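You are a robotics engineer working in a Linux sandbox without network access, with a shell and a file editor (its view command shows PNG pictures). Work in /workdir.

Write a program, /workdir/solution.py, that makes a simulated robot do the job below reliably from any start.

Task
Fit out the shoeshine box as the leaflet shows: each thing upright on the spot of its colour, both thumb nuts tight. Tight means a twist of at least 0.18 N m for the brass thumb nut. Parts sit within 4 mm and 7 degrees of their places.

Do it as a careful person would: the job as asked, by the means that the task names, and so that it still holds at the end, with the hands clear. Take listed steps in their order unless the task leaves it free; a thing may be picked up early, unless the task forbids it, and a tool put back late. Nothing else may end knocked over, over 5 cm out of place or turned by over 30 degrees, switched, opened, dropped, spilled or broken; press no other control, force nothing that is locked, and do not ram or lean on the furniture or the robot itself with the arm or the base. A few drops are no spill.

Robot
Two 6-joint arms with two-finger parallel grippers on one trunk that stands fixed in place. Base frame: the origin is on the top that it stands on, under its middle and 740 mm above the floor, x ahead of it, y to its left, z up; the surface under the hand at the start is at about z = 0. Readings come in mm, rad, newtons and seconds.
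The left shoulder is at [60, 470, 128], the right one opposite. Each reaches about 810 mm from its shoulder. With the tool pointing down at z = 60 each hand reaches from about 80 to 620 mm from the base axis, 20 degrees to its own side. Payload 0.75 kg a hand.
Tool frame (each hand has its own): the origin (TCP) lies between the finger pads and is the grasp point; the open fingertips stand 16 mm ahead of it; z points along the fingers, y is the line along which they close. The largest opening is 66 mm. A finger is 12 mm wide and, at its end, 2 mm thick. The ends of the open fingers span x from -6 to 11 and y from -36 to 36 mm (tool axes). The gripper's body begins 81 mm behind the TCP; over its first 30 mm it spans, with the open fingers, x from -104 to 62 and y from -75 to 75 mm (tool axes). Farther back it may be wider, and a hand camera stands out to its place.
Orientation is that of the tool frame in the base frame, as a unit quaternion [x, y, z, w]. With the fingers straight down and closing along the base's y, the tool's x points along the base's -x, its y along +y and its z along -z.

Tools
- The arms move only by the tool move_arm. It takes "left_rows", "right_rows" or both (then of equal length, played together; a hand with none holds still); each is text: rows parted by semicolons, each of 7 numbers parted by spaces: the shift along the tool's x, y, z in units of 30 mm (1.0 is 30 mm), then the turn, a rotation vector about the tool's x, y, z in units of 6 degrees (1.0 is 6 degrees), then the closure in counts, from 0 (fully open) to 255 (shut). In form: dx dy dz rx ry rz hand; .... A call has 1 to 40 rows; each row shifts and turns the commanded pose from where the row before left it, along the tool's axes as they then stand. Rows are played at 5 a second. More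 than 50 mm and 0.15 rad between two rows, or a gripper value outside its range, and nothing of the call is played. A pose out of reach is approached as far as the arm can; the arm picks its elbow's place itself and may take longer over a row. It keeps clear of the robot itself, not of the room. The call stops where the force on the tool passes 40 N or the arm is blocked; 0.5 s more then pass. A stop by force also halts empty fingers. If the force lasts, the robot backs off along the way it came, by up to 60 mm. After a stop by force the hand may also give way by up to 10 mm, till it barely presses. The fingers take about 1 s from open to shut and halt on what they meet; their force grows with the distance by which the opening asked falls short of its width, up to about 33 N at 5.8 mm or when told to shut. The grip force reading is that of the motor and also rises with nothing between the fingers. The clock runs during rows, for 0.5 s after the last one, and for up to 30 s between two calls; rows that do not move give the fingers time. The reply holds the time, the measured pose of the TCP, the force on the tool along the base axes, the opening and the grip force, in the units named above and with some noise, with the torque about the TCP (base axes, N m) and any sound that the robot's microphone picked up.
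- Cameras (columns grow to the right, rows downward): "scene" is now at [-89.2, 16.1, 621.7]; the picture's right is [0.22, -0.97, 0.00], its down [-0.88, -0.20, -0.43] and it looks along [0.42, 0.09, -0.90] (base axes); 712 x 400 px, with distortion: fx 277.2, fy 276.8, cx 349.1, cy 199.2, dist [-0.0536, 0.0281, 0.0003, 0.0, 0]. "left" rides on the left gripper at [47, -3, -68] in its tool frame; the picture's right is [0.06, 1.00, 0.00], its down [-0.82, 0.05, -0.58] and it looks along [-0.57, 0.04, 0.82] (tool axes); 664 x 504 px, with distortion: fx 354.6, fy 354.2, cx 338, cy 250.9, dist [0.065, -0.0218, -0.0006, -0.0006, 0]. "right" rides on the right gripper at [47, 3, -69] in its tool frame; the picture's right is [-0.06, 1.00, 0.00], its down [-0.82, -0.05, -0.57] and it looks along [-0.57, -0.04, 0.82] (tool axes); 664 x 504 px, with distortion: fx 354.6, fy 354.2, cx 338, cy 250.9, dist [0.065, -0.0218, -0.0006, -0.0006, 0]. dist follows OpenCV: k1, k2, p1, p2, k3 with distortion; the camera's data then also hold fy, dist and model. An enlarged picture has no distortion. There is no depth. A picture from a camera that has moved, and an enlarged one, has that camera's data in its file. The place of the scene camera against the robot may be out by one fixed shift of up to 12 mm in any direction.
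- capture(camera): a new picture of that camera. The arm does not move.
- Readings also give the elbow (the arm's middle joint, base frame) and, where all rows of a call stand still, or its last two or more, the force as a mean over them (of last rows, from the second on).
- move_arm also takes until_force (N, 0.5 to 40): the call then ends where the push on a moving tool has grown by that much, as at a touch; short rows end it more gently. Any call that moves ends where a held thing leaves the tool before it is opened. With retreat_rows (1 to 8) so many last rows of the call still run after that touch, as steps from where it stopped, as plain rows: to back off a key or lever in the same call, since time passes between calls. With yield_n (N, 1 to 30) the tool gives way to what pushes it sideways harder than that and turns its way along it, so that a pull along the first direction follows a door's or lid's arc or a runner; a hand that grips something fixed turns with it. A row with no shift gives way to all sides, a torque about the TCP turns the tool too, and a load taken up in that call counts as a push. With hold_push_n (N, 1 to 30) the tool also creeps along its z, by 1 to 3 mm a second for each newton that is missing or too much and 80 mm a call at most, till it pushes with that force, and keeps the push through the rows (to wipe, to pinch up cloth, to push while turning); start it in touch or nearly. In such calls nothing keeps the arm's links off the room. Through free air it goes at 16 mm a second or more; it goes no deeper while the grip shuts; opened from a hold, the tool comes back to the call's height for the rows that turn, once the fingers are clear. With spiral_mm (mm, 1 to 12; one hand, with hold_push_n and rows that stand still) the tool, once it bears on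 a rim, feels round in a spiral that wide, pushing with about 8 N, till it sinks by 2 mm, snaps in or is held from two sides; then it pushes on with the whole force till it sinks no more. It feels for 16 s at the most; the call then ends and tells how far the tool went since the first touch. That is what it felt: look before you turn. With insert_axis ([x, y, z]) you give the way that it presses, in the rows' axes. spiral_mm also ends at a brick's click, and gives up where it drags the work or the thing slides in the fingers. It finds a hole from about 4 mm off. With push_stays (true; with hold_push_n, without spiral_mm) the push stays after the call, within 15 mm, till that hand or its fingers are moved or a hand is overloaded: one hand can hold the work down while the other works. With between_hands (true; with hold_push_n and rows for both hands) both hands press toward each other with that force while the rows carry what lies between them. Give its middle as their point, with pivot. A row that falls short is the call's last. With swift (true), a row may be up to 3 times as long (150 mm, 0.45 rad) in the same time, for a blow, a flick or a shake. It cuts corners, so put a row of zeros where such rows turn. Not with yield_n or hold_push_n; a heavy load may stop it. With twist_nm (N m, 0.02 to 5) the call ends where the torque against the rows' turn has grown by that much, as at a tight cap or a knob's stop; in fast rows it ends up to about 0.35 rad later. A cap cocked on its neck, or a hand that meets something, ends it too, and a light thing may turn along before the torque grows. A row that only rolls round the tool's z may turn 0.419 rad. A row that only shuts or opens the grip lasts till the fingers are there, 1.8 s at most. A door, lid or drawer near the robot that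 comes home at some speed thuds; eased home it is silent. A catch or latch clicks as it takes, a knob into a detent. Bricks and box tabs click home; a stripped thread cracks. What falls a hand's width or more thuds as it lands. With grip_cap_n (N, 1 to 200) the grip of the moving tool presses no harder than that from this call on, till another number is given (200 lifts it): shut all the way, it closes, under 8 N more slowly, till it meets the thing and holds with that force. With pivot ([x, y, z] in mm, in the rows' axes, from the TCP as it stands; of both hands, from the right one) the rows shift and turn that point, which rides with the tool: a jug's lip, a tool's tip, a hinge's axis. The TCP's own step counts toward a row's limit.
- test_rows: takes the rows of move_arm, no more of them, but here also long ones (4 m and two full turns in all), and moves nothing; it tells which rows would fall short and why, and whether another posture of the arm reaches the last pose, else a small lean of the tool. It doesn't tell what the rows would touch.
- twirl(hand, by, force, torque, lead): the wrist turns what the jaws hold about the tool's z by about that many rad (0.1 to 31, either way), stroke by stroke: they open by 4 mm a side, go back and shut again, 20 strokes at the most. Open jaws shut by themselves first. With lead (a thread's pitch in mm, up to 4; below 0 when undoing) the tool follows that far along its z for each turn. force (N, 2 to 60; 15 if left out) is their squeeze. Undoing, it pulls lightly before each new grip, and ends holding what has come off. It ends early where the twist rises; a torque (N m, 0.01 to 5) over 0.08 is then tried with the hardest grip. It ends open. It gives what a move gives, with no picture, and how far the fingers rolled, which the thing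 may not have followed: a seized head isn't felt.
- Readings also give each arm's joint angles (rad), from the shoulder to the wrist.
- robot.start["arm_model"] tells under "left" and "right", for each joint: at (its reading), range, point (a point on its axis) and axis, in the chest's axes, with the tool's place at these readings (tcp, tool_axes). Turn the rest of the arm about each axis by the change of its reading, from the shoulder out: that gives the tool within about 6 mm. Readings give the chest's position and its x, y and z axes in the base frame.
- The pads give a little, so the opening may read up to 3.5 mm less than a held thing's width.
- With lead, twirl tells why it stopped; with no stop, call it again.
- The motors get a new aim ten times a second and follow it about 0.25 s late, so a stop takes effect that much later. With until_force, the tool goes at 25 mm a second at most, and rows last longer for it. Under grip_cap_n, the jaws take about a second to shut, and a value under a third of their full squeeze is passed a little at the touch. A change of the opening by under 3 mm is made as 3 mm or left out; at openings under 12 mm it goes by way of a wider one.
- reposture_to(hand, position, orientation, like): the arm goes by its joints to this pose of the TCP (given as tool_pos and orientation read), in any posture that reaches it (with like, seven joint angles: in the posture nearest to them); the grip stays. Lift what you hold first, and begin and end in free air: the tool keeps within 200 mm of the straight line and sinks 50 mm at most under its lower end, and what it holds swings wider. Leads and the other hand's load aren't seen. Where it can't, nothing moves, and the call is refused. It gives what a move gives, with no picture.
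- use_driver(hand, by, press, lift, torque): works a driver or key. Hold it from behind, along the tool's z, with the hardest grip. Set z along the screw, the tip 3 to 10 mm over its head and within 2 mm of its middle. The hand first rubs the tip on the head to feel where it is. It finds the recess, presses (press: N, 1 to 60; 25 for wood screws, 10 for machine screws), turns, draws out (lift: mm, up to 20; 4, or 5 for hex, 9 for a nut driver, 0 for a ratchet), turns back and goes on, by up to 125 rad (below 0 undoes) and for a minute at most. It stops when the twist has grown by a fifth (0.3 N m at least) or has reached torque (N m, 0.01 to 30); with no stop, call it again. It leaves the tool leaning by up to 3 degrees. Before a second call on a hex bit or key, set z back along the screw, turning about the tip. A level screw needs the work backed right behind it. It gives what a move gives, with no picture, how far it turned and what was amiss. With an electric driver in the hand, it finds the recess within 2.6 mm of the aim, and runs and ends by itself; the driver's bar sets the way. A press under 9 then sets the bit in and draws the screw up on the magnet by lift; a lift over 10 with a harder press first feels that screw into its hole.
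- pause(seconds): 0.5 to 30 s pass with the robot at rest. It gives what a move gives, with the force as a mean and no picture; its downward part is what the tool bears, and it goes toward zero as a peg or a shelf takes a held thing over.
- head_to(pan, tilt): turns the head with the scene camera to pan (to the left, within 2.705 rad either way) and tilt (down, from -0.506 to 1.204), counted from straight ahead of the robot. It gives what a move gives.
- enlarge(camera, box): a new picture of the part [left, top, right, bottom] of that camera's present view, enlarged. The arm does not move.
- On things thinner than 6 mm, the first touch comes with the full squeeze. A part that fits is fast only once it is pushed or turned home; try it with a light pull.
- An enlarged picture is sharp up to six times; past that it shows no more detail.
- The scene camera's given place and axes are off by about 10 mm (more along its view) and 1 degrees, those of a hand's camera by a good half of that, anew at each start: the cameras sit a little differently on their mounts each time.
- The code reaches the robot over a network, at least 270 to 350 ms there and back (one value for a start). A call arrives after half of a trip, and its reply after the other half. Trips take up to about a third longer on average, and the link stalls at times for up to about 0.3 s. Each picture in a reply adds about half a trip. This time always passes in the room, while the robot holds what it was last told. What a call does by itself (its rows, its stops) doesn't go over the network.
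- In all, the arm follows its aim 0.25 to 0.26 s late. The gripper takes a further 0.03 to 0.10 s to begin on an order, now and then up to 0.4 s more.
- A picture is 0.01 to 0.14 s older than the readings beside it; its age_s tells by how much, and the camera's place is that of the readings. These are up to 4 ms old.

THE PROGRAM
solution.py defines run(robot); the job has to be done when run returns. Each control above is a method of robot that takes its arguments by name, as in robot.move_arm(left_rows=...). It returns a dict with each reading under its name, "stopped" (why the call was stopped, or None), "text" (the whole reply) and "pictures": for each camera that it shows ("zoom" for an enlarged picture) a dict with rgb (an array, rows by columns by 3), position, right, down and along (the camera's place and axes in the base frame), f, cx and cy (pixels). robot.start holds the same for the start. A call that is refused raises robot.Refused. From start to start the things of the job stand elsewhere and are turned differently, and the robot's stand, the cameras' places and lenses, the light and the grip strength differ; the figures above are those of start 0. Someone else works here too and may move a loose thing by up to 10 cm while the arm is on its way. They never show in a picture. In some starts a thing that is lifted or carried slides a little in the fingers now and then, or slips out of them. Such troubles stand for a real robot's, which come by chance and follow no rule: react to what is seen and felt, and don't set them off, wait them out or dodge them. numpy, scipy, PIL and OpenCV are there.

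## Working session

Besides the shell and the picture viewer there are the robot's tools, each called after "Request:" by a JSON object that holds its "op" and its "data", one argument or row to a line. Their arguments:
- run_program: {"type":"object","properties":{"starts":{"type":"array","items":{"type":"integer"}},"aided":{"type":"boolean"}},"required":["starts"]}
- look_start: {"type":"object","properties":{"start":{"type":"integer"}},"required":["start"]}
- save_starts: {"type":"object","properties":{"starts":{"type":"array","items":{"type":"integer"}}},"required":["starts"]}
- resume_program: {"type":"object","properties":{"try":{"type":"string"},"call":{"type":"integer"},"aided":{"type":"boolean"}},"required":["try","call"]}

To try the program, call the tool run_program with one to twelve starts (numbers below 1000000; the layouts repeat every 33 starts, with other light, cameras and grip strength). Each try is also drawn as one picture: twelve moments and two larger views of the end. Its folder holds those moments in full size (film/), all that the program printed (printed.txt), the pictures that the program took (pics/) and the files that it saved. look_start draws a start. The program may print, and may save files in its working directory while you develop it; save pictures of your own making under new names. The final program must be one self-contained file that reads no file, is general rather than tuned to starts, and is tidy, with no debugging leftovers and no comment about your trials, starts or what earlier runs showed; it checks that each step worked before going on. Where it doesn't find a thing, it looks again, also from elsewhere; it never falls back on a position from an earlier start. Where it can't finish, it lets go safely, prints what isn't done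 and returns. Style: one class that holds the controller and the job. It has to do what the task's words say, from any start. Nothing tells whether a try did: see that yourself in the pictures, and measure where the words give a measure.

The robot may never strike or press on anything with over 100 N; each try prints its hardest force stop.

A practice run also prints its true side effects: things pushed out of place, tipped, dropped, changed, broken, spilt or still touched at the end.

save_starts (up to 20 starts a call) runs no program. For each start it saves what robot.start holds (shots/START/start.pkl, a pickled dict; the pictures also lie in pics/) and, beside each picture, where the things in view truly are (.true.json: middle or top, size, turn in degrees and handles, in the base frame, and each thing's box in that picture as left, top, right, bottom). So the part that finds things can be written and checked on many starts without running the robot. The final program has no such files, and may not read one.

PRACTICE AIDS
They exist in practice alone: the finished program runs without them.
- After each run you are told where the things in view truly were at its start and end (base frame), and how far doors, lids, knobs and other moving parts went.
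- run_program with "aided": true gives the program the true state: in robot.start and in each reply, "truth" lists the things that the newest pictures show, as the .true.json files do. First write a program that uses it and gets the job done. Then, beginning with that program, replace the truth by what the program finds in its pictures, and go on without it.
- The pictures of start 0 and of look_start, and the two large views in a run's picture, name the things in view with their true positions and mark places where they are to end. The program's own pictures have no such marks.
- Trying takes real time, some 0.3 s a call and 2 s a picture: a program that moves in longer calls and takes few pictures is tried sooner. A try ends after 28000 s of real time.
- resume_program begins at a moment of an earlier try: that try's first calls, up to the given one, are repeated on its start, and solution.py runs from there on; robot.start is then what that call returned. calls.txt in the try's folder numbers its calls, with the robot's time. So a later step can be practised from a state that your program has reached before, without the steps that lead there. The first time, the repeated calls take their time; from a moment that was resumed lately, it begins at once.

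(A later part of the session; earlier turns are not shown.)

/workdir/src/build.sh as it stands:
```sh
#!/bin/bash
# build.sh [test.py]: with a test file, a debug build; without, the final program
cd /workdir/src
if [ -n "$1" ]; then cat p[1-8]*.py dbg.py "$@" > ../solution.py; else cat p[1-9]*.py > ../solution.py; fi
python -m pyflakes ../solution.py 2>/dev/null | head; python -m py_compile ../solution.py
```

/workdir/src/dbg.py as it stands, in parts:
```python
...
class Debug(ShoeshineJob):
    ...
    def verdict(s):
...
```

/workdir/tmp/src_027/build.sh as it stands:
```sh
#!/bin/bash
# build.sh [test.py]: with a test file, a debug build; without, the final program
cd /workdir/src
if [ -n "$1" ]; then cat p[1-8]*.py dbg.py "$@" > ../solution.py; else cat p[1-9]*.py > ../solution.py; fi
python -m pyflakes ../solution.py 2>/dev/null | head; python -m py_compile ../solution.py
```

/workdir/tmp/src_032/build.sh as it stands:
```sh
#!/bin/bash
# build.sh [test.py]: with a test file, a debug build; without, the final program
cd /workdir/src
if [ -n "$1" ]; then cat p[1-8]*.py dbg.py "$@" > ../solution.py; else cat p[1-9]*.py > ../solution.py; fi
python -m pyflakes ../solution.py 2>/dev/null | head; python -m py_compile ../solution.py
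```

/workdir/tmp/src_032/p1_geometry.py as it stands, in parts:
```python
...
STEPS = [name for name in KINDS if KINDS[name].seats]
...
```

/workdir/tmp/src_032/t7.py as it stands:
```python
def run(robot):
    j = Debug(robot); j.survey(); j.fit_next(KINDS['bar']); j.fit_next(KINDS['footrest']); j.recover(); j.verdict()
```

```bash
cd /workdir; cat src/dbg.py src/t3.py src/t7.py; cat tmp/lg.sh; cat dev/replay.py
```

```text
import pickle, time, os
np.set_printoptions(precision=2, suppress=True, linewidth=200)
TRUE = {'shoeshine box': ['box'], 'long divider': ['long divider'], 'short divider': ['short divider 1', 'short divider 2'],
        'blue cleaner bottle': ['blue bottle'], 'white whitener bottle': ['white bottle'], 'yellow dauber brush': ['brush'],
        'black cream jar': ['black jar'], 'red cream jar': ['red jar'], 'green cream jar': ['green jar'], 'bridge bar': ['bar'],
        'green footrest': ['footrest'], 'brass thumb nut': ['nut 1', 'nut 2'], 'leaflet': ['leaflet'], 'wooden divider holder': ['holder']}
def true_poses(truth):
    out = {}; left = {k: list(v) for k, v in TRUE.items()}
    for t in truth:
        if left.get(t['name']):
            n = left[t['name']].pop(0); M = shift(t['centre'][0], t['centre'][1], t['foot_top_z'][0]) @ turn(z=math.radians(t['yaw']))
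            out[n] = M @ shift(y=-96.5) @ turn(z=-np.pi / 2) if n == 'leaflet' else M
    return out
def six(M):
    d = untwist(M); return '[%.1f %.1f %.1f | %.1f %.1f %.1f]' % (*d[:3], *np.degrees(d[3:]))
class Rec:
    def __init__(s, robot): s._r = robot; s.n = 0; s.start = robot.start; s.Refused = getattr(robot, 'Refused', Exception); s.pics = []; s.truth = None; s.t = 0
    def __getattr__(s, k):
        f = getattr(s._r, k)
        def call(**a):
            r = f(**a); s.n += 1; s.t = r.get('time', s.t)
            if r.get('truth'): s.truth = r['truth']
            if k == 'pause': LOG('      pause', r['left_moment'][2], r['right_moment'][2])
            if r.get('stopped') or 'out of reach' in r.get('text', '') or 'sound' in r.get('text', '').lower() or r.get('sounds'):
                LOG(s.n, k, 'STOP' if r.get('stopped') else '', r.get('stopped'), ' / '.join(l for l in r['text'].split('\n') if not l.startswith(('left_', 'right_', 'chest', 'head', 'time', 'left j', 'right j')))[:400])
            return r
        return call
_log = []
def LOG(*a):
    with open('log.txt', 'a') as f: print(*a, file=f)
class Debug(ShoeshineJob):
    def __init__(s, robot):
        s.shown = None; s.count = 0; super().__init__(Rec(robot)); s.robot.truth = robot.start.get('truth')
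    def flush(s):
        if s.shown is not None: cv2.imwrite('v%03d_%s.jpg' % (s.shown[2], s.shown[0].camera), s.shown[1]); s.shown = None
    def snap(s, camera, around=None):
        s.flush(); v = super().snap(camera, around); v.number = s.robot.n
        if s.keep and not os.path.exists('/workdir/tmp/nokeep'): pickle.dump(dict(view={**vars(v), 'image': None, 'slopes': {}}, job={k: x for k, x in vars(s).items() if k not in ('robot', 'shown', 'overview', 'reply', 'trace', 'fits')}, truth=s.robot.truth), open('s%03d.pkl' % v.number, 'wb'))
        s.shown = (v, cv2.resize(v.rgb[:, :, ::-1], None, fx=1.5, fy=1.5, interpolation=cv2.INTER_CUBIC), v.number); return v
    keep = True; fits = []
    def fit(s, view, name):
        t = time.time(); f = super().fit(view, name)
        if f:
            s.fits.append('%.2f n%d s%.1f %s' % (f.share, len(f.edges.found), f.surprise, six(twist(f.move)) if f.surprise > 1.5 or s.fits else ''))
            if s.shown is not None and s.shown[0] is view and len(s.fits) == 1:
                px = project(view, apply(inverse(s.eye(view)) @ s.where(name) @ twist(f.move), f.edges.points))
                for p, ok in zip(px, f.edges.found): cv2.circle(s.shown[1], tuple(np.round(((p + .5) * 1.5 - .5) * 16).astype(int).tolist()), 18, (0, 255, 0) if ok else (0, 0, 255), -1, cv2.LINE_AA, 4)
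        return f
    def align(s, hand, tool, *a, **k):
        s.trace = []; ok = super().align(hand, tool, *a, **k); LOG('  %d align %s' % (s.robot.n, ' '.join('%.1f/%.1f(%.0f)' % e for e in s.trace))); return ok
    trace = []; verbose = False
    def error(s, hand, tool):
        e = super().error(hand, tool); t = (*e, s.reply[hand + '_contact_force'][2])
        if s.verbose and (not s.trace or s.trace[-1] != t):
            W = turn(z=s.arms[hand].joints[0]); now = s.where(hand); d = now @ inverse(tool)
            LOG('      err rad/tan/z %s rot %s' % (W[:3, :3].T @ (now - tool)[:3, 3], np.degrees(W[:3, :3].T @ untwist(d)[3:])))
        if not s.trace or s.trace[-1] != t: s.trace.append(t)
        return e
    def from_truth(s, names=None):
        for n, M in true_poses(s.robot.truth).items():
            if n not in s.things: s.note(n, None, M, (3, 3, .1, .002, .002, .001 if KINDS[n].round else .03))
        for n in KINDS:
            if 'divider' in n and n in s.things and 'holder' in s.things and s.things[n].parent is None:
                y = 35 * round((inverse(s.where('holder')) @ s.where(n))[1, 3] / 35); s.note(n, 'holder', shift(0, y, 12), (1, .5, .1, .01, .002, .006))
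    def off(s, name):
        if name not in KINDS or name == 'leaflet' or not s.robot.truth: return ''
        c = apply(s.where(name), (0, 0, KINDS[name].top / 2)); key = [k for k, v in TRUE.items() if name in v][0]
        ts = [t for t in s.robot.truth if t['name'] == key]
        if not ts: return ''
        t = min(ts, key=lambda t: np.linalg.norm(c - t['centre'])); d = c - t['centre']
        return 'OFF %.1f %.1f %.1f' % tuple(d) + ('' if KINDS[name].round else ' yaw %.1f' % ((np.degrees(yaw_of(s.where(name))) - t.get('yaw', 0) + 90) % 180 - 90))
    def measure(s, view, name, *a):
        s.fits = []; ok = super().measure(view, name, *a)
        LOG('   %d %s sees %s: %s  %s  %s' % (s.robot.n, view.camera, name, ok, ' // '.join(s.fits), s.off(name))); return ok
    def carry(s, p):
        LOG('== %d t%d PLAN %s %s cost %.1f direct %s grasp %s' % (s.robot.n, s.robot.t, p.name, p.hand, p.cost, p.direct, six(p.grasp)))
        try: ok = super().carry(p)
        except Trouble as t: LOG('TROUBLE', s.robot.n, t); raise
        LOG('DONE' if ok else 'STOPOVER' if not p.direct else 'MISPLACED', p.name, six(inverse(s.where('box') @ p.places[0][1]) @ s.where(p.name)) if p.direct else six(s.where(p.name))); return ok
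    def recover(s):
        LOG('RECOVER', s.robot.n)
        try: super().recover()
        except Trouble as t: LOG('TROUBLE in recover', s.robot.n, t); raise
    def present(s, hand): LOG('PRESENT', s.robot.n); super().present(hand)
    def review(s):
        before = set(s.done); super().review()
        if before - set(s.done): LOG('REVOKED', before - set(s.done))
    def set_aside(s, hand): LOG('SET ASIDE', s.robot.n); super().set_aside(hand)
    def candidates(s, view, name):
        c = super().candidates(view, name); s.fits = []; LOG('   %d %s seeks %s:' % (s.robot.n, view.camera, name), ' '.join('%.2f@%d,%d' % (a, *P[:2, 3]) for a, P in c)); return c
    def find(s, view, name):
        super().find(view, name)
        if name in s.missing: LOG('   NOT FOUND', name, ' // '.join(s.fits))
    def find_edges(s, view): super().find_edges(view); LOG('walls', s.edges)
    def spin(s, hand, angle, pace=0.4, **k):
        r = super().spin(hand, angle, pace, **k)
        if abs(angle) < 0.1: LOG('  twist %.2f lag %.3f opening %.1f' % (s.reply[hand + '_moment'][2], joints_for(s.arms[hand].shoulder, s.arms[hand].aim)[5] - s.arms[hand].joints[5], s.arms[hand].opening), 'q6 %.2f' % s.arms[hand].joints[5])
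        return r
    def shuffle(s, hand, tool, *a):
        super().shuffle(hand, tool, *a); LOG('  %d shuffle %.1f/%.1f f %s' % (s.robot.n, *s.error(hand, tool), s.reply[hand + '_contact_force']))
    def verdict(s):
        s.snap('scene'); s.flush()
        if not s.robot.truth: return
        T = true_poses(s.robot.truth); out = []
        for n in STEPS:
            if n not in T: out.append(n + ' unseen'); continue
            M = inverse(T['box']) @ T[n]; k = KINDS[n]
            d, a = min((np.linalg.norm((M - seat)[:3, 3]), min(abs(np.degrees(yaw_of(inverse(seat @ t) @ M))) for t in k.turns)) for seat in k.seats)
            out.append('%s %.1f' % (n.replace('divider', 'div').replace(' bottle', '').replace(' jar', ''), d) + ('(%.1f %.1f %.1f)' % tuple((M - k.seats[0])[:3, 3]) if k.round and k is not NUT else '' if k.round else '/%.0f' % a) + ('!!' if d > 3.9 or not k.round and a > 6 else ''))
        LOG('VERDICT t%d' % s.robot.t, ', '.join(out))
    def lower(s, hand, tool, *a, **k):
        s.trace = []; ok = super().lower(hand, tool, *a, **k); LOG('  %d lower %s %s f %s' % (s.robot.n, ok, ' '.join('%.1f/%.1f(%.0f)' % e for e in s.trace), s.reply[hand + '_contact_force'])); return ok
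    def set_opening(s, hand, opening, wait=True, **k):
        super().set_opening(hand, opening, wait, **k)
        if wait: LOG('  %d opening %.1f -> %.1f force %.1f' % (s.robot.n, opening, s.arms[hand].opening, s.reply[hand + '_grip_force']))
    def check_hold(s, hand):
        v = super().check_hold(hand); n = s.arms[hand].held; LOG('  in hand', six(inverse(s.where(n)) @ s.where(hand) @ FINGERTIP @ turn(y=np.pi)), 'opening', s.arms[hand].opening); return v
    @classmethod
    def resume(cls, robot, run, n, overview=4):
        j = cls.__new__(cls); j.shown = None; d = pickle.load(open('/workdir/runs/%s/s%03d.pkl' % (run, n), 'rb'))
        vars(j).update(d['job']); j.robot = Rec(robot); j.robot.n = n; j.robot.truth = d['truth']
        j.overview = SimpleNamespace(**pickle.load(open('/workdir/runs/%s/s%03d.pkl' % (run, overview), 'rb'))['view'])
        j.overview.image = cv2.GaussianBlur(j.overview.rgb.astype(np.float32) / 20, (0, 0), 0.7); j.read(j.robot.pause(seconds=0.5)); return j
def run(robot):
    j = Debug(robot); j.run(); j.verdict()
def run(robot):
    import cProfile, pstats
    j = Debug(robot); j.done = STEPS[:STEPS.index('bar')]; j.review = lambda: None
    p = cProfile.Profile(time.process_time); p.runcall(j.run); j.verdict()
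    with open('prof.txt', 'w') as f: pstats.Stats(p, stream=f).sort_stats('cumtime').print_stats(45)
#!/bin/bash
# brief log: lg.sh run [from-pattern]
sed -n "/${2:-PLAN}/,\$p" /workdir/runs/$1/log.txt | grep -v "sees box: True" | grep -v "err rad" | grep -vP "sees .*: True  (0\.[89]\d|1\.00) n\d+ s[012]\.\d[^/]*(//.*)?OFF -?[01]\.\d -?[01]\.\d -?[01]\.\d" | sed 's/ f \[.*//; s/  */ /g' | cut -c1-200
import sys, pickle, importlib.util
spec = importlib.util.spec_from_file_location('sol', '/workdir/solution.py'); S = importlib.util.module_from_spec(spec); sys.modules['sol'] = S; spec.loader.exec_module(S)
globals().update({k: v for k, v in vars(S).items() if not k.startswith('__')})
def load(run, n):
    d = pickle.load(open('/workdir/runs/%s/s%03d.pkl' % (run, n), 'rb'))
    j = S.ShoeshineJob.__new__(S.ShoeshineJob); j.edges = np.array([740, 596]); j.missing = set(); vars(j).update(d['job'])
    v = SimpleNamespace(**d['view']); v.image = cv2.GaussianBlur(v.rgb.astype(np.float32) / 20, (0, 0), 0.7); v.slopes = {}
    return j, v
def overlay(j, v, names, fits, out, scale=1.5):
    im = cv2.resize(v.rgb[:, :, ::-1], None, fx=scale, fy=scale, interpolation=cv2.INTER_CUBIC)
    for name, f in zip(names, fits):
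        if not f: continue
        px = project(v, apply(inverse(j.eye(v)) @ j.where(name) @ twist(f.move), f.edges.points))
        for p, ok in zip(px, f.edges.found): cv2.circle(im, tuple(np.round(((p + .5) * scale - .5) * 16).astype(int).tolist()), 18, (0, 255, 0) if ok else (0, 0, 255), -1, cv2.LINE_AA, 4)
    cv2.imwrite(out, im)
def desc(f): return 'hidden' if not f else 'share %.2f n %d surprise %.1f move %s sd %s' % (f.share, len(f.edges.found), f.surprise, six(twist(f.move)), np.sqrt(np.diag(f.covariance)[:3]))
```

```bash
cd /workdir; src/build.sh t7.py; rm -f tmp/nokeep
```

```text
(no output)
```

Request:
{"op": "run_program", "data": {
  "starts": [12,1],
  "aided": true
}}

```text
start 12: the program crashed; ended at 15 s after 4 calls; force stops 0; side effects: none; picture: runs/035_start12/film.png
truly, at the start (base frame, mm): shoeshine box middle [337.0, -31.0, 74.0], turned -92.0 degrees; long divider middle [228.0, 233.0, 34.0], turned -110.0 degrees; short divider middle [162.0, 256.0, 34.0], turned -110.0 degrees; short divider middle [195.0, 244.0, 34.0], turned -110.0 degrees; blue cleaner bottle middle [327.0, -272.0, 48.0], turned 136.0 degrees; white whitener bottle middle [322.0, -521.0, 48.0], turned -122.0 degrees; yellow dauber brush middle [395.0, -286.0, 39.0], turned 55.0 degrees; black cream jar middle [114.0, -239.0, 28.0], turned 108.0 degrees; red cream jar middle [460.0, -105.0, 28.0], turned 104.0 degrees; green cream jar middle [202.0, -334.0, 28.0], turned -57.0 degrees; bridge bar middle [152.0, -38.0, 12.0], turned -63.0 degrees; green footrest middle [370.0, 310.0, 11.0], turned 123.0 degrees; brass thumb nut middle [347.0, -426.0, 8.0], turned 174.0 degrees; brass thumb nut middle [533.0, -352.0, 8.0], turned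 18.0 degrees; wooden divider holder middle [195.0, 244.0, 13.0], turned -110.0 degrees; leaflet middle [610.0, -68.0, 133.0], turned -87.0 degrees
truly, at the end (base frame, mm): shoeshine box middle [337.0, -31.0, 74.0], turned -92.0 degrees; long divider middle [228.0, 233.0, 34.0], turned -110.0 degrees; short divider middle [162.0, 256.0, 34.0], turned -110.0 degrees; short divider middle [195.0, 244.0, 34.0], turned -110.0 degrees; blue cleaner bottle middle [327.0, -272.0, 48.0], turned 136.0 degrees; white whitener bottle middle [322.0, -521.0, 48.0], turned -122.0 degrees; yellow dauber brush middle [395.0, -286.0, 39.0], turned 55.0 degrees; black cream jar middle [114.0, -239.0, 28.0], turned 108.0 degrees; red cream jar middle [460.0, -105.0, 28.0], turned 104.0 degrees; green cream jar middle [202.0, -334.0, 28.0], turned -57.0 degrees; bridge bar middle [152.0, -38.0, 12.0], turned -63.0 degrees; green footrest middle [370.0, 310.0, 11.0], turned 123.0 degrees; brass thumb nut middle [347.0, -426.0, 8.0], turned 174.0 degrees; brass thumb nut middle [533.0, -352.0, 8.0], turned 18.0 degrees; wooden divider holder middle [195.0, 244.0, 13.0], turned -110.0 degrees
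Traceback (most recent call last):
  File "solution.py", line 1941, in run
    p = cProfile.Profile(time.process_time); p.runcall(j.run); j.verdict()
                                             ~~~~~~~~~^^^^^^^
  File "solution.py", line 1803, in run
    self.survey()
    ~~~~~~~~~~~^^
  File "solution.py", line 1688, in survey
    self.take_stock()
    ~~~~~~~~~~~~~~~^^
  File "solution.py", line 1048, in take_stock
    view = self.overview = self.snap("scene")
                           ~~~~~~~~~^^^^^^^^^
  File "solution.py", line 1852, in snap
    if s.keep and not os.path.exists('/workdir/tmp/nokeep'): pickle.dump(dict(view={**vars(v), 'image': None, 'slopes': {}}, job={k: x for k, x in vars(s).items() if k not in ('robot', 'shown', 'overview', 'reply', 'trace', 'fits')}, truth=s.robot.truth), open('s%03d.pkl' % v.number, 'wb'))
                                                             ~~~~~~~~~~~^^^^^^^^^^^^^^^^^^^^^^^^^^^^^^^^^^^^^^^^^^^^^^^^^^^^^^^^^^^^^^^^^^^^^^^^^^^^^^^^^^^^^^^^^^^^^^^^^^^^^^^^^^^^^^^^^^^^^^^^^^^^^^^^^^^^^^^^^^^^^^^^^^^^^^^^^^^^^^^^^^^^^^^^^^^^^^^^^^^^^^^^^^^^^^^^^^^^^^^^^^^^^^^^^^^^^^^^^^^
AttributeError: Can't get local object 'run.<locals>.<lambda>'

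start 1: the program crashed; ended at 13 s after 4 calls; force stops 0; side effects: none; picture: runs/035_start1/film.png
truly, at the start (base frame, mm): shoeshine box middle [419.0, -5.0, 74.0], turned 91.0 degrees; long divider middle [246.0, 321.0, 34.0], turned -59.0 degrees; short divider middle [186.0, 285.0, 34.0], turned -59.0 degrees; short divider middle [216.0, 303.0, 34.0], turned -59.0 degrees; blue cleaner bottle middle [329.0, -272.0, 48.0], turned 150.0 degrees; white whitener bottle middle [202.0, -455.0, 48.0], turned 78.0 degrees; yellow dauber brush middle [22.0, -327.0, 39.0], turned 104.0 degrees; black cream jar middle [166.0, -259.0, 28.0], turned -67.0 degrees; red cream jar middle [249.0, -162.0, 28.0], turned 160.0 degrees; green cream jar middle [444.0, -229.0, 28.0], turned 82.0 degrees; bridge bar middle [153.0, 10.0, 12.0], turned -92.0 degrees; green footrest middle [426.0, 338.0, 11.0], turned 13.0 degrees; brass thumb nut middle [244.0, -22.0, 8.0], turned 61.0 degrees; brass thumb nut middle [365.0, -427.0, 8.0], turned -13.0 degrees; wooden divider holder middle [216.0, 303.0, 13.0], turned -59.0 degrees; leaflet middle [628.0, -7.0, 133.0], turned -92.0 degrees
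truly, at the end (base frame, mm): shoeshine box middle [419.0, -5.0, 74.0], turned 91.0 degrees; long divider middle [246.0, 321.0, 34.0], turned -59.0 degrees; short divider middle [186.0, 285.0, 34.0], turned -59.0 degrees; short divider middle [216.0, 303.0, 34.0], turned -59.0 degrees; blue cleaner bottle middle [329.0, -272.0, 48.0], turned 150.0 degrees; white whitener bottle middle [202.0, -455.0, 48.0], turned 78.0 degrees; yellow dauber brush middle [22.0, -327.0, 39.0], turned 104.0 degrees; black cream jar middle [166.0, -259.0, 28.0], turned -67.0 degrees; red cream jar middle [249.0, -162.0, 28.0], turned 160.0 degrees; green cream jar middle [444.0, -229.0, 28.0], turned 82.0 degrees; bridge bar middle [153.0, 10.0, 12.0], turned -92.0 degrees; green footrest middle [426.0, 338.0, 11.0], turned 13.0 degrees; brass thumb nut middle [244.0, -22.0, 8.0], turned 61.0 degrees; brass thumb nut middle [365.0, -427.0, 8.0], turned -13.0 degrees; wooden divider holder middle [216.0, 303.0, 13.0], turned -59.0 degrees
Traceback (most recent call last):
  File "solution.py", line 1941, in run
    p = cProfile.Profile(time.process_time); p.runcall(j.run); j.verdict()
                                             ~~~~~~~~~^^^^^^^
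  File "solution.py", line 1803, in run
    self.survey()
    ~~~~~~~~~~~^^
  File "solution.py", line 1688, in survey
    self.take_stock()
    ~~~~~~~~~~~~~~~^^
  File "solution.py", line 1048, in take_stock
    view = self.overview = self.snap("scene")
                           ~~~~~~~~~^^^^^^^^^
  File "solution.py", line 1852, in snap
    if s.keep and not os.path.exists('/workdir/tmp/nokeep'): pickle.dump(dict(view={**vars(v), 'image': None, 'slopes': {}}, job={k: x for k, x in vars(s).items() if k not in ('robot', 'shown', 'overview', 'reply', 'trace', 'fits')}, truth=s.robot.truth), open('s%03d.pkl' % v.number, 'wb'))
                                                             ~~~~~~~~~~~^^^^^^^^^^^^^^^^^^^^^^^^^^^^^^^^^^^^^^^^^^^^^^^^^^^^^^^^^^^^^^^^^^^^^^^^^^^^^^^^^^^^^^^^^^^^^^^^^^^^^^^^^^^^^^^^^^^^^^^^^^^^^^^^^^^^^^^^^^^^^^^^^^^^^^^^^^^^^^^^^^^^^^^^^^^^^^^^^^^^^^^^^^^^^^^^^^^^^^^^^^^^^^^^^^^^^^^^^^^
AttributeError: Can't get local object 'run.<locals>.<lambda>'
```

```bash
cd /workdir; cat > src/t7.py <<'E'
def run(robot):
    import cProfile, pstats
    Debug.review = lambda s: None
    j = Debug(robot); j.done = STEPS[:STEPS.index('bar')]
    p = cProfile.Profile(time.process_time); p.runcall(j.run); j.verdict()
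    with open('prof.txt', 'w') as f: pstats.Stats(p, stream=f).sort_stats('cumtime').print_stats(60)
E
src/build.sh t7.py
```

```text
(no output)
```

Request:
{"op": "run_program", "data": {
  "starts": [12,1],
  "aided": true
}}

```text
start 12: the program ran to its end; ended at 931 s after 387 calls; force stops 0; side effects: none; picture: runs/036_start12/film.png
truly, at the start (base frame, mm): shoeshine box middle [337.0, -31.0, 74.0], turned -92.0 degrees; long divider middle [228.0, 233.0, 34.0], turned -110.0 degrees; short divider middle [162.0, 256.0, 34.0], turned -110.0 degrees; short divider middle [195.0, 244.0, 34.0], turned -110.0 degrees; blue cleaner bottle middle [327.0, -272.0, 48.0], turned 136.0 degrees; white whitener bottle middle [322.0, -521.0, 48.0], turned -122.0 degrees; yellow dauber brush middle [395.0, -286.0, 39.0], turned 55.0 degrees; black cream jar middle [114.0, -239.0, 28.0], turned 108.0 degrees; red cream jar middle [460.0, -105.0, 28.0], turned 104.0 degrees; green cream jar middle [202.0, -334.0, 28.0], turned -57.0 degrees; bridge bar middle [152.0, -38.0, 12.0], turned -63.0 degrees; green footrest middle [370.0, 310.0, 11.0], turned 123.0 degrees; brass thumb nut middle [347.0, -426.0, 8.0], turned 174.0 degrees; brass thumb nut middle [533.0, -352.0, 8.0], turned 18.0 degrees; wooden divider holder middle [195.0, 244.0, 13.0], turned -110.0 degrees; leaflet middle [610.0, -68.0, 133.0], turned -87.0 degrees
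truly, at the end (base frame, mm): shoeshine box middle [331.0, -29.0, 74.0], turned -90.0 degrees; long divider middle [228.0, 233.0, 34.0], turned -110.0 degrees; short divider middle [162.0, 256.0, 34.0], turned -110.0 degrees; short divider middle [195.0, 244.0, 34.0], turned -110.0 degrees; blue cleaner bottle middle [327.0, -272.0, 48.0], turned 136.0 degrees; white whitener bottle middle [322.0, -521.0, 48.0], turned -122.0 degrees; yellow dauber brush middle [395.0, -286.0, 39.0], turned 55.0 degrees; black cream jar middle [114.0, -239.0, 28.0], turned 108.0 degrees; red cream jar middle [460.0, -105.0, 28.0], turned 104.0 degrees; green cream jar middle [202.0, -334.0, 28.0], turned -57.0 degrees; bridge bar middle [331.0, -29.0, 133.0], turned -90.0 degrees; green footrest middle [331.0, -29.0, 145.0], turned -90.0 degrees; brass thumb nut middle [332.0, 97.0, 142.0], turned 157.0 degrees; brass thumb nut middle [330.0, -155.0, 142.0], turned 121.0 degrees; wooden divider holder middle [195.0, 244.0, 13.0], turned -110.0 degrees
The box is fitted out.

start 1: the program ran to its end; ended at 953 s after 410 calls; force stops 0; side effects: none; picture: runs/036_start1/film.png
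truly, at the start (base frame, mm): shoeshine box middle [419.0, -5.0, 74.0], turned 91.0 degrees; long divider middle [246.0, 321.0, 34.0], turned -59.0 degrees; short divider middle [186.0, 285.0, 34.0], turned -59.0 degrees; short divider middle [216.0, 303.0, 34.0], turned -59.0 degrees; blue cleaner bottle middle [329.0, -272.0, 48.0], turned 150.0 degrees; white whitener bottle middle [202.0, -455.0, 48.0], turned 78.0 degrees; yellow dauber brush middle [22.0, -327.0, 39.0], turned 104.0 degrees; black cream jar middle [166.0, -259.0, 28.0], turned -67.0 degrees; red cream jar middle [249.0, -162.0, 28.0], turned 160.0 degrees; green cream jar middle [444.0, -229.0, 28.0], turned 82.0 degrees; bridge bar middle [153.0, 10.0, 12.0], turned -92.0 degrees; green footrest middle [426.0, 338.0, 11.0], turned 13.0 degrees; brass thumb nut middle [244.0, -22.0, 8.0], turned 61.0 degrees; brass thumb nut middle [365.0, -427.0, 8.0], turned -13.0 degrees; wooden divider holder middle [216.0, 303.0, 13.0], turned -59.0 degrees; leaflet middle [628.0, -7.0, 133.0], turned -92.0 degrees
truly, at the end (base frame, mm): shoeshine box middle [415.0, -10.0, 74.0], turned 90.0 degrees; long divider middle [246.0, 321.0, 34.0], turned -59.0 degrees; short divider middle [186.0, 285.0, 34.0], turned -59.0 degrees; short divider middle [216.0, 303.0, 34.0], turned -59.0 degrees; blue cleaner bottle middle [329.0, -272.0, 48.0], turned 150.0 degrees; white whitener bottle middle [202.0, -455.0, 48.0], turned 78.0 degrees; yellow dauber brush middle [22.0, -327.0, 39.0], turned 104.0 degrees; black cream jar middle [166.0, -259.0, 28.0], turned -67.0 degrees; red cream jar middle [249.0, -162.0, 28.0], turned 160.0 degrees; green cream jar middle [444.0, -229.0, 28.0], turned 82.0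 degrees; bridge bar middle [415.0, -9.0, 133.0], turned -90.0 degrees; green footrest middle [415.0, -9.0, 145.0], turned 90.0 degrees; brass thumb nut middle [415.0, 116.0, 142.0], turned 12.0 degrees; brass thumb nut middle [414.0, -136.0, 142.0], turned 5.0 degrees; wooden divider holder middle [216.0, 303.0, 13.0], turned -59.0 degrees
The box is fitted out.
```

```bash
cd /workdir; tmp/lg.sh 036_start12 | cut -c1-170 | head -150; ls runs/036_start12 | grep -v "^[sv][0-9]"; cat runs/036_start12/printed.txt
```

```text
== 44 t109 PLAN bar right cost 0.3 direct True grasp [-14.1 0.0 20.0 | 0.0 170.3 0.0]
 46 right sees bar: True 1.00 n160 s2.7 [1.0 -0.5 1.2 | 0.1 -0.2 0.0] OFF 6.2 0.5 -0.4 yaw 0.2
 48 right sees bar: True 1.00 n198 s0.4 OFF 6.1 0.2 -0.4 yaw 0.2
 51 align 2.3/2.4(2) 1.9/-1.6(1) 0.5/-0.9(1)
 54 lower True 0.5/27.1(1) 0.7/17.3(2) 0.8/7.1(2) 0.7/0.6(2)
 55 opening 0.0 -> 31.1 force 21.5
 57 right sees bar: True 1.00 n266 s0.6 OFF 6.2 0.3 -0.9 yaw 0.4
 in hand [-14.8 -0.1 4.0 | -0.2 -9.3 0.1] opening 31.1
 59 right sees bar: True 1.00 n264 s0.2 OFF 6.9 0.7 -0.2 yaw -0.3
 in hand [-14.9 -0.1 4.0 | -0.1 -9.3 0.1] opening 31.1
 60 scene sees bar: True 0.93 n313 s3.8 [0.1 -0.4 0.5 | 0.5 0.2 0.1] // 0.93 n311 s1.4 [0.3 -0.7 0.4 | 0.2 0.7 -0.4] // 0.93 n312 s0.8 [0.4 -0.8 0.2 | 0.2 1.0 -0.6] OFF 6
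 64 align 2.7/3.3(2) 0.7/3.1(1) 1.7/2.7(2) 0.6/1.8(1)
 65 right sees bar: True 0.99 n262 s0.8 OFF 5.4 0.1 1.2 yaw 0.5
 in hand [-14.9 -0.1 3.9 | -0.5 -9.4 0.1] opening 31.1
 66 scene sees bar: True 0.94 n312 s1.2 OFF 5.4 0.0 1.0 yaw 0.6
 68 shuffle 1.7/1.3
 69 right sees bar: True 1.00 n266 s1.0 OFF 5.8 0.6 -0.3 yaw -0.3
 in hand [-14.9 -0.1 3.9 | -0.4 -8.4 0.0] opening 31.1
 70 scene sees bar: True 0.98 n316 s1.1 OFF 5.8 0.5 -0.1 yaw -0.3
 72 right sees bar: True 1.00 n266 s0.3 OFF 5.6 0.5 0.3 yaw -0.2
 in hand [-14.9 -0.1 3.9 | -0.3 -8.4 -0.0] opening 31.1
 73 scene sees bar: True 0.98 n318 s1.9 [0.2 -0.1 0.2 | -0.1 0.1 0.0] OFF 5.5 0.7 0.4 yaw -0.2
 75 align 1.4/10.7(1) 0.8/2.5(1)
 76 right sees bar: True 0.98 n263 s0.4 OFF 5.2 0.9 0.8 yaw 0.5
 in hand [-15.1 -0.1 3.9 | -0.3 -8.4 -0.0] opening 31.1
 77 scene sees bar: True 0.94 n310 s1.6 [-0.3 0.0 -0.2 | -0.0 -0.0 0.0] OFF 5.3 0.7 0.7 yaw 0.5
 79 shuffle 1.4/-3.6
 80 right sees bar: True 0.98 n264 s0.2 OFF 5.3 0.5 -0.3 yaw -0.4
 in hand [-14.9 -0.1 3.9 | -0.2 -8.4 0.0] opening 31.1
 81 scene sees bar: True 0.97 n314 s0.7 OFF 5.3 0.5 -0.1 yaw -0.4
 82 shuffle 0.7/1.1
 86 lower True 0.7/3.1(2) 0.3/2.2(1) 0.6/0.7(5) 0.2/0.7(11) 0.4/0.7(13)
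 87 opening 40.0 -> 40.1 force 0.0
 90 right sees bar: True 0.91 n233 s0.7 OFF 5.5 1.3 -0.6 yaw 0.6
 91 scene sees bar: True 0.99 n316 s1.6 [-0.7 0.0 0.2 | -0.0 -0.1 0.0] OFF 5.5 0.5 -0.4 yaw 0.7
DONE bar [-0.3 0.6 0.2 | -0.2 0.0 -179.9]
== 92 t220 PLAN nut 1 right cost 1.8 direct False grasp [4.8 2.8 19.8 | -46.6 173.9 0.0]
 94 right sees nut 1: True 0.93 n59 s1.0 OFF 4.7 0.2 0.0
 96 right sees nut 1: True 0.94 n78 s0.7 OFF 4.5 -0.1 -0.0
 98 align 3.7/3.5(3) 1.1/0.2(2)
 102 lower True 1.1/20.2(2) 0.8/8.4(2) 0.6/3.7(3) 0.5/1.0(3) 1.0/-0.8(2)
 103 opening 0.0 -> 28.6 force 20.7
 105 right sees nut 1: True 0.86 n111 s1.1 // 0.88 n104 s0.9 [-0.7 0.6 -0.2 | -0.1 0.1 -0.0] // 0.88 n104 s0.7 [-0.7 0.6 -0.2 | -0.0 0.2 -0.0] OFF 5.3 0.3 0.3
 in hand [2.0 1.2 3.2 | 0.3 -0.1 30.2] opening 28.6
 108 right sees nut 1: True 0.88 n107 s0.2 // 0.86 n108 s0.1 [0.1 0.1 -0.1 | 0.2 -0.2 -0.0] // 0.87 n109 s0.1 [-0.1 0.1 0.0 | 0.1 0.2 -0.0] OFF 4.9 0.3 0.9
 in hand [2.0 1.1 3.2 | 0.3 -0.2 30.2] opening 28.6
 110 align 2.2/-0.6(2) 0.7/-1.2(2)
 112 lower True 0.7/6.8(2) 0.5/3.5(2) 0.4/1.0(3)
 113 right sees nut 1: True 0.89 n108 s0.3 // 0.87 n108 s0.3 [0.0 0.0 -0.1 | 0.3 -0.1 0.0] // 0.87 n109 s0.1 [0.1 0.0 -0.1 | 0.2 -0.1 -0.0] OFF 5.5 -0.2 0.1
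 in hand [2.0 1.1 3.3 | 0.2 -0.0 30.2] opening 28.6
 114 align 1.2/-0.3(2)
 114 lower True 1.2/1.4(2)
 115 opening 37.5 -> 37.6 force 0.0
 118 right sees nut 1: True 0.95 n61 s0.9 OFF 5.3 -0.4 0.1
STOPOVER nut 1 [129.3 -0.4 0.1 | -0.0 0.0 15.0]
== 119 t294 PLAN nut 1 left cost 0.7 direct True grasp [2.8 -4.8 19.8 | 90.0 155.9 -0.0]
 122 left sees nut 1: True 0.97 n47 s0.9 OFF 4.8 -1.7 0.1
 124 left sees nut 1: True 0.94 n74 s0.3 OFF 4.7 -1.7 0.1
 126 align 1.4/0.1(2) 0.8/-0.7(2)
 130 lower True 0.8/19.3(2) 1.0/8.8(2) 0.2/2.5(2) 0.3/1.5(3) 0.2/0.2(2)
 131 opening 0.0 -> 28.6 force 21.0
 133 left sees nut 1: True 0.83 n102 s0.7 // 0.84 n102 s0.5 [0.4 0.2 0.5 | 0.2 -0.3 -0.0] // 0.84 n102 s0.3 [0.4 0.2 0.5 | 0.2 -0.3 -0.0] OFF 4.0 -1.5 0.6
 in hand [1.1 -1.9 2.9 | -0.5 0.2 -60.0] opening 28.6
 135 left sees nut 1: True 0.84 n99 s0.3 // 0.86 n98 s0.2 [0.0 0.1 0.1 | 0.2 -0.0 -0.0] // 0.86 n101 s0.1 [0.0 0.1 0.0 | 0.2 -0.1 -0.0] OFF 3.7 -0.1 0.2
 in hand [1.1 -2.0 2.9 | -0.6 0.3 -60.0] opening 28.6
 140 align 2.0/2.4(1) 1.2/2.7(1) 1.2/2.1(1) 0.2/3.9(2)
 141 left sees nut 1: True 0.92 n97 s0.2 OFF 4.5 -0.0 0.3
 in hand [1.1 -1.9 2.9 | -0.6 0.2 -60.0] opening 28.6
 144 shuffle 0.3/2.1
 145 left sees nut 1: True 0.94 n98 s0.1 OFF 4.1 0.2 0.5
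 in hand [1.0 -1.9 2.8 | -0.5 0.3 -60.0] opening 28.6
 147 opening 44.0 -> 44.6 force 0.0
 149 left sees nut 1: True 0.89 n103 s1.6 [0.1 -0.5 -0.6 | 0.1 0.0 0.0] // 0.89 n103 s1.5 [0.1 -0.5 -0.6 | 0.1 0.0 0.0] OFF 4.7 -0.3 0.9
 151 align 0.3/-3.9(2) 0.5/-1.1(1)
 152 opening 0.0 -> 29.2 force 21.4
 155 opening 44.0 -> 44.1 force 0.1
 157 left sees nut 1: True 0.92 n102 s1.6 [-0.1 0.2 0.2 | -0.0 -0.0 0.0] OFF 4.1 -0.6 1.1
 158 align 0.8/-0.1(2)
 159 opening 0.0 -> 29.2 force 21.3
 162 opening 44.0 -> 44.1 force 0.0
 164 left sees nut 1: True 0.94 n101 s0.6 OFF 4.6 -1.1 1.0
 165 align 0.5/0.3(1)
 166 opening 0.0 -> 28.6 force 21.0
 169 opening 44.0 -> 44.3 force 0.1
 171 left sees nut 1: True 0.96 n99 s0.4 OFF 4.8 -0.6 1.0
 172 align 0.3/-2.0(1)
 173 opening 0.0 -> 27.2 force 20.9
 176 opening 44.0 -> 44.1 force 0.1
 178 left sees nut 1: True 0.91 n96 s0.6 OFF 4.0 -1.2 1.1
 179 align 0.5/-0.1(1)
 180 opening 0.0 -> 27.7 force 20.7
 183 opening 44.0 -> 44.6 force 0.0
 185 left sees nut 1: True 0.91 n94 s0.6 OFF 4.4 -0.5 0.9
 186 align 0.5/0.3(2)
 187 opening 0.0 -> 28.4 force 21.3
 190 opening 44.0 -> 44.3 force 0.1
 192 left sees nut 1: True 0.93 n93 s0.2 OFF 3.9 -1.1 0.9
 193 align 0.6/1.7(2)
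 194 opening 0.0 -> 29.2 force 20.9
 197 opening 44.0 -> 44.1 force 0.0
 199 left sees nut 1: True 0.94 n93 s0.3 OFF 4.7 -0.8 0.7
 201 align 0.1/4.0(2) 0.6/0.7(2)
 202 opening 0.0 -> 29.2 force 20.8
204 move_arm STOP stopped in row 5 (left hand): the torque grew by the amount asked; the commanded pose is now the measured one stopped in row 5 (left hand): the torque g
 205 opening 44.0 -> 44.5 force 0.0
 207 left sees nut 1: True 0.94 n97 s0.6 OFF 4.6 -0.8 0.7
 209 align 0.7/2.7(2) 0.4/2.9(1)
 210 opening 0.0 -> 27.2 force 20.8
 twist 0.19 lag 0.044 opening 27.2 q6 -2.66
 pause 0.12 0.01
 twist 0.25 lag 0.051 opening 27.2 q6 -2.61
 pause 0.17 0.01
 twist 0.28 lag 0.054 opening 27.2 q6 -2.55
 pause 0.19 -0.01
 twist 0.29 lag 0.060 opening 27.2 q6 -2.50
 pause 0.23 0.02
 twist 0.41 lag 0.070 opening 27.2 q6 -2.45
 pause 0.32 -0.01
 twist 0.36 lag 0.066 opening 27.2 q6 -2.43
 pause 0.28 0.01
 224 opening 44.0 -> 44.3 force 0.0
 228 left sees nut 1: True 0.96 n62 s3.1 [0.0 0.5 -0.1 | -0.1 -0.0 0.0] OFF 4.4 -0.3 0.5
DONE nut 1 [0.2 -0.1 0.5 | -0.0 -0.1 105.0]
== 229 t559 PLAN nut 2 right cost 0.8 direct True grasp [0.1 -0.3 19.8 | 109.6 142.8 -0.0]
 232 right sees nut 2: True 0.95 n56 s0.5 OFF 4.9 0.8 0.0
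 234 right sees nut 2: True 0.91 n80 s0.5 OFF 4.6 0.7 0.1
 236 align 1.9/-0.1(2) 1.0/-1.1(2)
 240 lower True 1.0/19.0(2) 1.2/9.0(2) 0.8/3.7(3) 0.5/0.9(2) 0.4/-1.6(2)
 241 opening 0.0 -> 29.2 force 21.2
 243 right sees nut 2: True 0.95 n110 s0.8 OFF 4.2 0.1 -0.6
 in hand [-1.1 3.8 1.7 | -0.0 -0.1 -74.9] opening 29.2
 245 right sees nut 2: True 0.92 n110 s0.2 OFF 5.2 0.2 -0.2
 in hand [-1.1 3.7 1.6 | -0.1 -0.2 -74.9] opening 29.2
 248 align 0.9/3.1(0) 0.8/1.2(0)
 249 right sees nut 2: True 0.94 n110 s0.1 OFF 4.3 -0.2 1.0
 in hand [-1.1 3.8 1.6 | -0.2 -0.2 -74.9] opening 29.2
 252 shuffle 0.9/2.9
 253 right sees nut 2: True 0.95 n110 s0.3 OFF 4.5 -0.6 0.6
 in hand [-1.1 3.8 1.6 | -0.1 -0.2 -74.9] opening 29.2
 255 opening 44.0 -> 44.1 force 0.0
 257 right sees nut 2: True 0.93 n112 s1.1 OFF 5.0 0.4 1.0
 259 align 0.1/4.0(3) 0.0/1.1(3)
 260 opening 0.0 -> 27.7 force 20.9
 263 opening 44.0 -> 44.5 force 0.0
 265 right sees nut 2: True 0.87 n104 s0.8 // 0.87 n104 s0.7 [-0.1 -0.1 0.1 | 0.0 0.0 0.0] OFF 5.1 0.5 1.0
 266 align 1.2/-1.5(2)
 267 opening 0.0 -> 28.4 force 20.9
 270 opening 44.0 -> 44.8 force 0.1
 272 right sees nut 2: True 0.92 n105 s0.9 OFF 5.4 0.2 0.8
 273 align 0.2/-1.2(1)
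calls.txt
film
film.png
log.txt
pics
printed.txt
prof.txt
solution.py
The box is fitted out.
```

```bash
cd /workdir; head -75 runs/036_start12/prof.txt | cut -c1-150
```

```text
         16242416 function calls (16209362 primitive calls) in 49.208 seconds

   Ordered by: cumulative time
   List reduced from 558 to 60 due to restriction <60>

   ncalls  tottime  percall  cumtime  percall filename:lineno(function)
        1    0.000    0.000   49.209   49.209 solution.py:1797(run)
        5    0.000    0.000   38.137    7.627 solution.py:1775(take_step)
        5    0.000    0.000   24.914    4.983 solution.py:1889(carry)
        5    0.002    0.000   24.910    4.982 solution.py:1714(carry)
      282    0.309    0.001   23.488    0.083 solution.py:1855(fit)
      282    0.021    0.000   22.741    0.081 solution.py:896(fit)
      167    0.005    0.000   20.306    0.122 solution.py:1886(measure)
      282    0.172    0.001   20.285    0.072 solution.py:648(track)
      167    0.017    0.000   20.245    0.121 solution.py:915(measure)
        5    0.000    0.000   11.906    2.381 solution.py:1554(put)
        7    0.002    0.000   11.490    1.641 solution.py:1392(plan)
       20    0.007    0.000   11.218    0.561 solution.py:1512(sight)
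        1    0.000    0.000   10.927   10.927 solution.py:1683(survey)
     1046    0.063    0.000   10.914    0.010 solution.py:1343(strains)
    19459    0.211    0.000   10.851    0.001 solution.py:1329(strain)
       32    0.003    0.000   10.769    0.337 solution.py:1401(survey)
      838    0.261    0.000    9.717    0.012 solution.py:541(visible_edges)
    29546    0.206    0.000    8.871    0.000 solution.py:1227(room)
        7    0.001    0.000    8.150    1.164 solution.py:1046(take_stock)
      278    0.718    0.003    7.911    0.028 solution.py:622(search)
      853    2.860    0.003    6.023    0.007 solution.py:492(cast)
       18    0.000    0.000    6.015    0.334 solution.py:1038(look_for_missing)
       13    0.000    0.000    6.014    0.463 solution.py:1905(find)
       13    0.001    0.000    6.014    0.463 solution.py:1017(find)
    42613    0.381    0.000    5.608    0.000 solution.py:829(frames)
   485439    1.074    0.000    5.545    0.000 solution.py:29(turn)
       25    0.001    0.000    5.245    0.210 solution.py:1930(check_hold)
       25    0.001    0.000    5.229    0.209 solution.py:1480(check_hold)
        2    0.000    0.000    5.104    2.552 solution.py:1634(tighten)
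       18    0.001    0.000    4.810    0.267 solution.py:1606(regrip)
   370024    4.704    0.000    4.704    0.000 {method 'reduce' of 'numpy.ufunc' objects}
    45809    0.691    0.000    4.542    0.000 solution.py:369(links)
        5    0.001    0.000    4.119    0.824 solution.py:1450(fetch)
       79    0.169    0.002    4.063    0.051 solution.py:422(height_maps)
       39    0.001    0.000    3.968    0.102 solution.py:1284(way_to)
      149    0.000    0.000    3.962    0.027 {built-in method builtins.next}
       78    0.002    0.000    3.962    0.051 solution.py:1288(<genexpr>)
       39    0.003    0.000    3.960    0.102 solution.py:1257(route)
        2    0.003    0.002    3.921    1.960 solution.py:1662(tour)
      474    3.661    0.008    3.661    0.008 {dilate}
       10    0.001    0.000    3.448    0.345 solution.py:1423(inspect)
      838    0.900    0.001    3.353    0.004 solution.py:517(edge_points)
    38193    0.371    0.000    3.318    0.000 solution.py:835(solve)
       13    0.001    0.000    3.200    0.246 solution.py:1903(candidates)
       13    0.009    0.001    3.197    0.246 solution.py:973(candidates)
      110    0.013    0.000    3.024    0.027 solution.py:1850(snap)
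       56    0.005    0.000    2.964    0.053 solution.py:1224(ground)
     1838    0.690    0.000    2.926    0.002 solution.py:575(edge_strength)
       24    0.000    0.000    2.740    0.114 solution.py:1304(travel)
    31313    1.998    0.000    2.731    0.000 solution.py:441(clearance)
   485439    2.668    0.000    2.668    0.000 {Rodrigues}
      309    0.063    0.000    2.498    0.008 solution.py:884(seen)
   210935    2.068    0.000    2.374    0.000 solution.py:53(apply)
      110    0.005    0.000    2.374    0.022 solution.py:856(snap)
      386    0.010    0.000    2.206    0.006 solution.py:1834(call)
61921/31581    0.168    0.000    2.114    0.000 solution.py:808(where)
       13    0.767    0.059    2.105    0.162 solution.py:707(best_places)
```

```bash
cd /workdir; for r in 036_start12 036_start1; do echo == $r; grep -E "PLAN|DONE|twist|pause|STOP|TROUBLE|VERDICT|MISPL" runs/$r/log.txt | cut -c1-120; done; tail -3 runs/036_start12/calls.txt | cut -c1-200
```

```text
== 036_start12
== 44 t109 PLAN bar right cost 0.3 direct True grasp [-14.1 0.0 20.0 | 0.0 170.3 0.0]
DONE bar [-0.3 0.6 0.2 | -0.2 0.0 -179.9]
== 92 t220 PLAN nut 1 right cost 1.8 direct False grasp [4.8 2.8 19.8 | -46.6 173.9 0.0]
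STOPOVER nut 1 [129.3 -0.4 0.1 | -0.0 0.0 15.0]
== 119 t294 PLAN nut 1 left cost 0.7 direct True grasp [2.8 -4.8 19.8 | 90.0 155.9 -0.0]
204 move_arm STOP stopped in row 5 (left hand): the torque grew by the amount asked; the commanded pose is now the measu
  twist 0.19 lag 0.044 opening 27.2 q6 -2.66
      pause 0.12 0.01
  twist 0.25 lag 0.051 opening 27.2 q6 -2.61
      pause 0.17 0.01
  twist 0.28 lag 0.054 opening 27.2 q6 -2.55
      pause 0.19 -0.01
  twist 0.29 lag 0.060 opening 27.2 q6 -2.50
      pause 0.23 0.02
  twist 0.41 lag 0.070 opening 27.2 q6 -2.45
      pause 0.32 -0.01
  twist 0.36 lag 0.066 opening 27.2 q6 -2.43
      pause 0.28 0.01
DONE nut 1 [0.2 -0.1 0.5 | -0.0 -0.1 105.0]
== 229 t559 PLAN nut 2 right cost 0.8 direct True grasp [0.1 -0.3 19.8 | 109.6 142.8 -0.0]
312 move_arm STOP stopped in row 4 (right hand): the torque grew by the amount asked; the commanded pose is now the meas
  twist 0.01 lag 0.013 opening 27.5 q6 -2.64
      pause -0.01 0.0
  twist 0.03 lag 0.016 opening 27.2 q6 -2.59
      pause 0.0 -0.01
  twist 0.16 lag 0.023 opening 27.2 q6 -2.53
      pause 0.02 0.09
  twist 0.24 lag 0.036 opening 27.2 q6 -2.49
      pause 0.0 0.21
  twist 0.36 lag 0.049 opening 27.2 q6 -2.44
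      pause 0.0 0.28
  twist 0.32 lag 0.045 opening 27.2 q6 -2.43
      pause -0.01 0.28
DONE nut 2 [-0.0 0.3 0.7 | 0.1 0.1 -150.0]
== 336 t804 PLAN footrest left cost 1.5 direct True grasp [-21.0 0.0 19.7 | 178.9 -0.0 19.8]
DONE footrest [0.5 0.3 0.3 | 0.1 -0.0 0.2]
VERDICT t930 long div 281.5/20!!, short div 1 298.5/70!!, short div 2 270.7/70!!, brush 180.7(178.0 29.0 -12.0)!!, white
== 036_start1
== 39 t87 PLAN bar right cost 1.3 direct True grasp [-61.9 0.0 20.8 | 0.0 160.5 0.0]
DONE bar [0.9 -1.1 0.2 | -0.0 -0.0 0.1]
== 123 t274 PLAN nut 1 left cost 1.1 direct True grasp [0.1 -0.3 19.8 | 109.6 142.8 -0.0]
203 move_arm STOP stopped in row 38 (left hand): the torque grew by the amount asked; the commanded pose is now the meas
  twist 0.30 lag 0.067 opening 29.0 q6 -2.68
      pause 0.26 -0.02
  twist 0.27 lag 0.065 opening 29.0 q6 -2.66
      pause 0.2 0.01
  twist 0.27 lag 0.063 opening 29.0 q6 -2.60
      pause 0.21 0.02
  twist 0.21 lag 0.057 opening 29.0 q6 -2.54
      pause 0.19 0.0
  twist 0.16 lag 0.051 opening 28.7 q6 -2.47
      pause 0.11 0.03
  twist 0.07 lag 0.041 opening 28.0 q6 -2.40
      pause 0.04 0.01
  twist 0.04 lag 0.034 opening 27.3 q6 -2.33
      pause 0.0 -0.01
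  twist 0.14 lag 0.043 opening 26.9 q6 -2.28
      pause 0.08 0.03
  twist 0.19 lag 0.056 opening 26.9 q6 -2.24
      pause 0.17 0.02
  twist 0.29 lag 0.069 opening 26.9 q6 -2.19
      pause 0.25 -0.02
  twist 0.42 lag 0.078 opening 26.9 q6 -2.14
      pause 0.34 0.0
  twist 0.38 lag 0.073 opening 26.9 q6 -2.12
      pause 0.32 -0.01
DONE nut 1 [-0.2 0.1 0.5 | -0.2 0.1 -105.0]
== 241 t551 PLAN nut 2 right cost 0.8 direct True grasp [0.3 0.0 19.8 | 0.0 180.0 0.0]
319 move_arm STOP stopped in row 39 (right hand): the torque grew by the amount asked; the commanded pose is now the mea
  twist 0.41 lag 0.076 opening 28.0 q6 -2.69
      pause -0.01 0.32
  twist 0.33 lag 0.072 opening 28.0 q6 -2.68
      pause 0.0 0.31
DONE nut 2 [-0.0 -0.2 0.8 | -0.0 -0.1 -45.0]
== 335 t770 PLAN footrest left cost 2.9 direct False grasp [-10.4 0.0 19.8 | 0.0 180.0 0.0]
STOPOVER footrest [190.0 1.3 0.0 | -0.1 0.1 -0.8]
== 360 t826 PLAN footrest right cost 1.8 direct True grasp [-18.6 0.0 22.0 | 0.0 150.8 0.0]
DONE footrest [0.8 -0.6 0.4 | -0.1 -0.1 0.1]
VERDICT t951 long div 371.6/31!!, short div 1 343.5/59!!, short div 2 338.6/59!!, brush 534.0(-396.0 358.0 -12.0)!!, whi
385 922.2 s enlarge
386 930.5 s move_arm
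387 930.8 s capture
```

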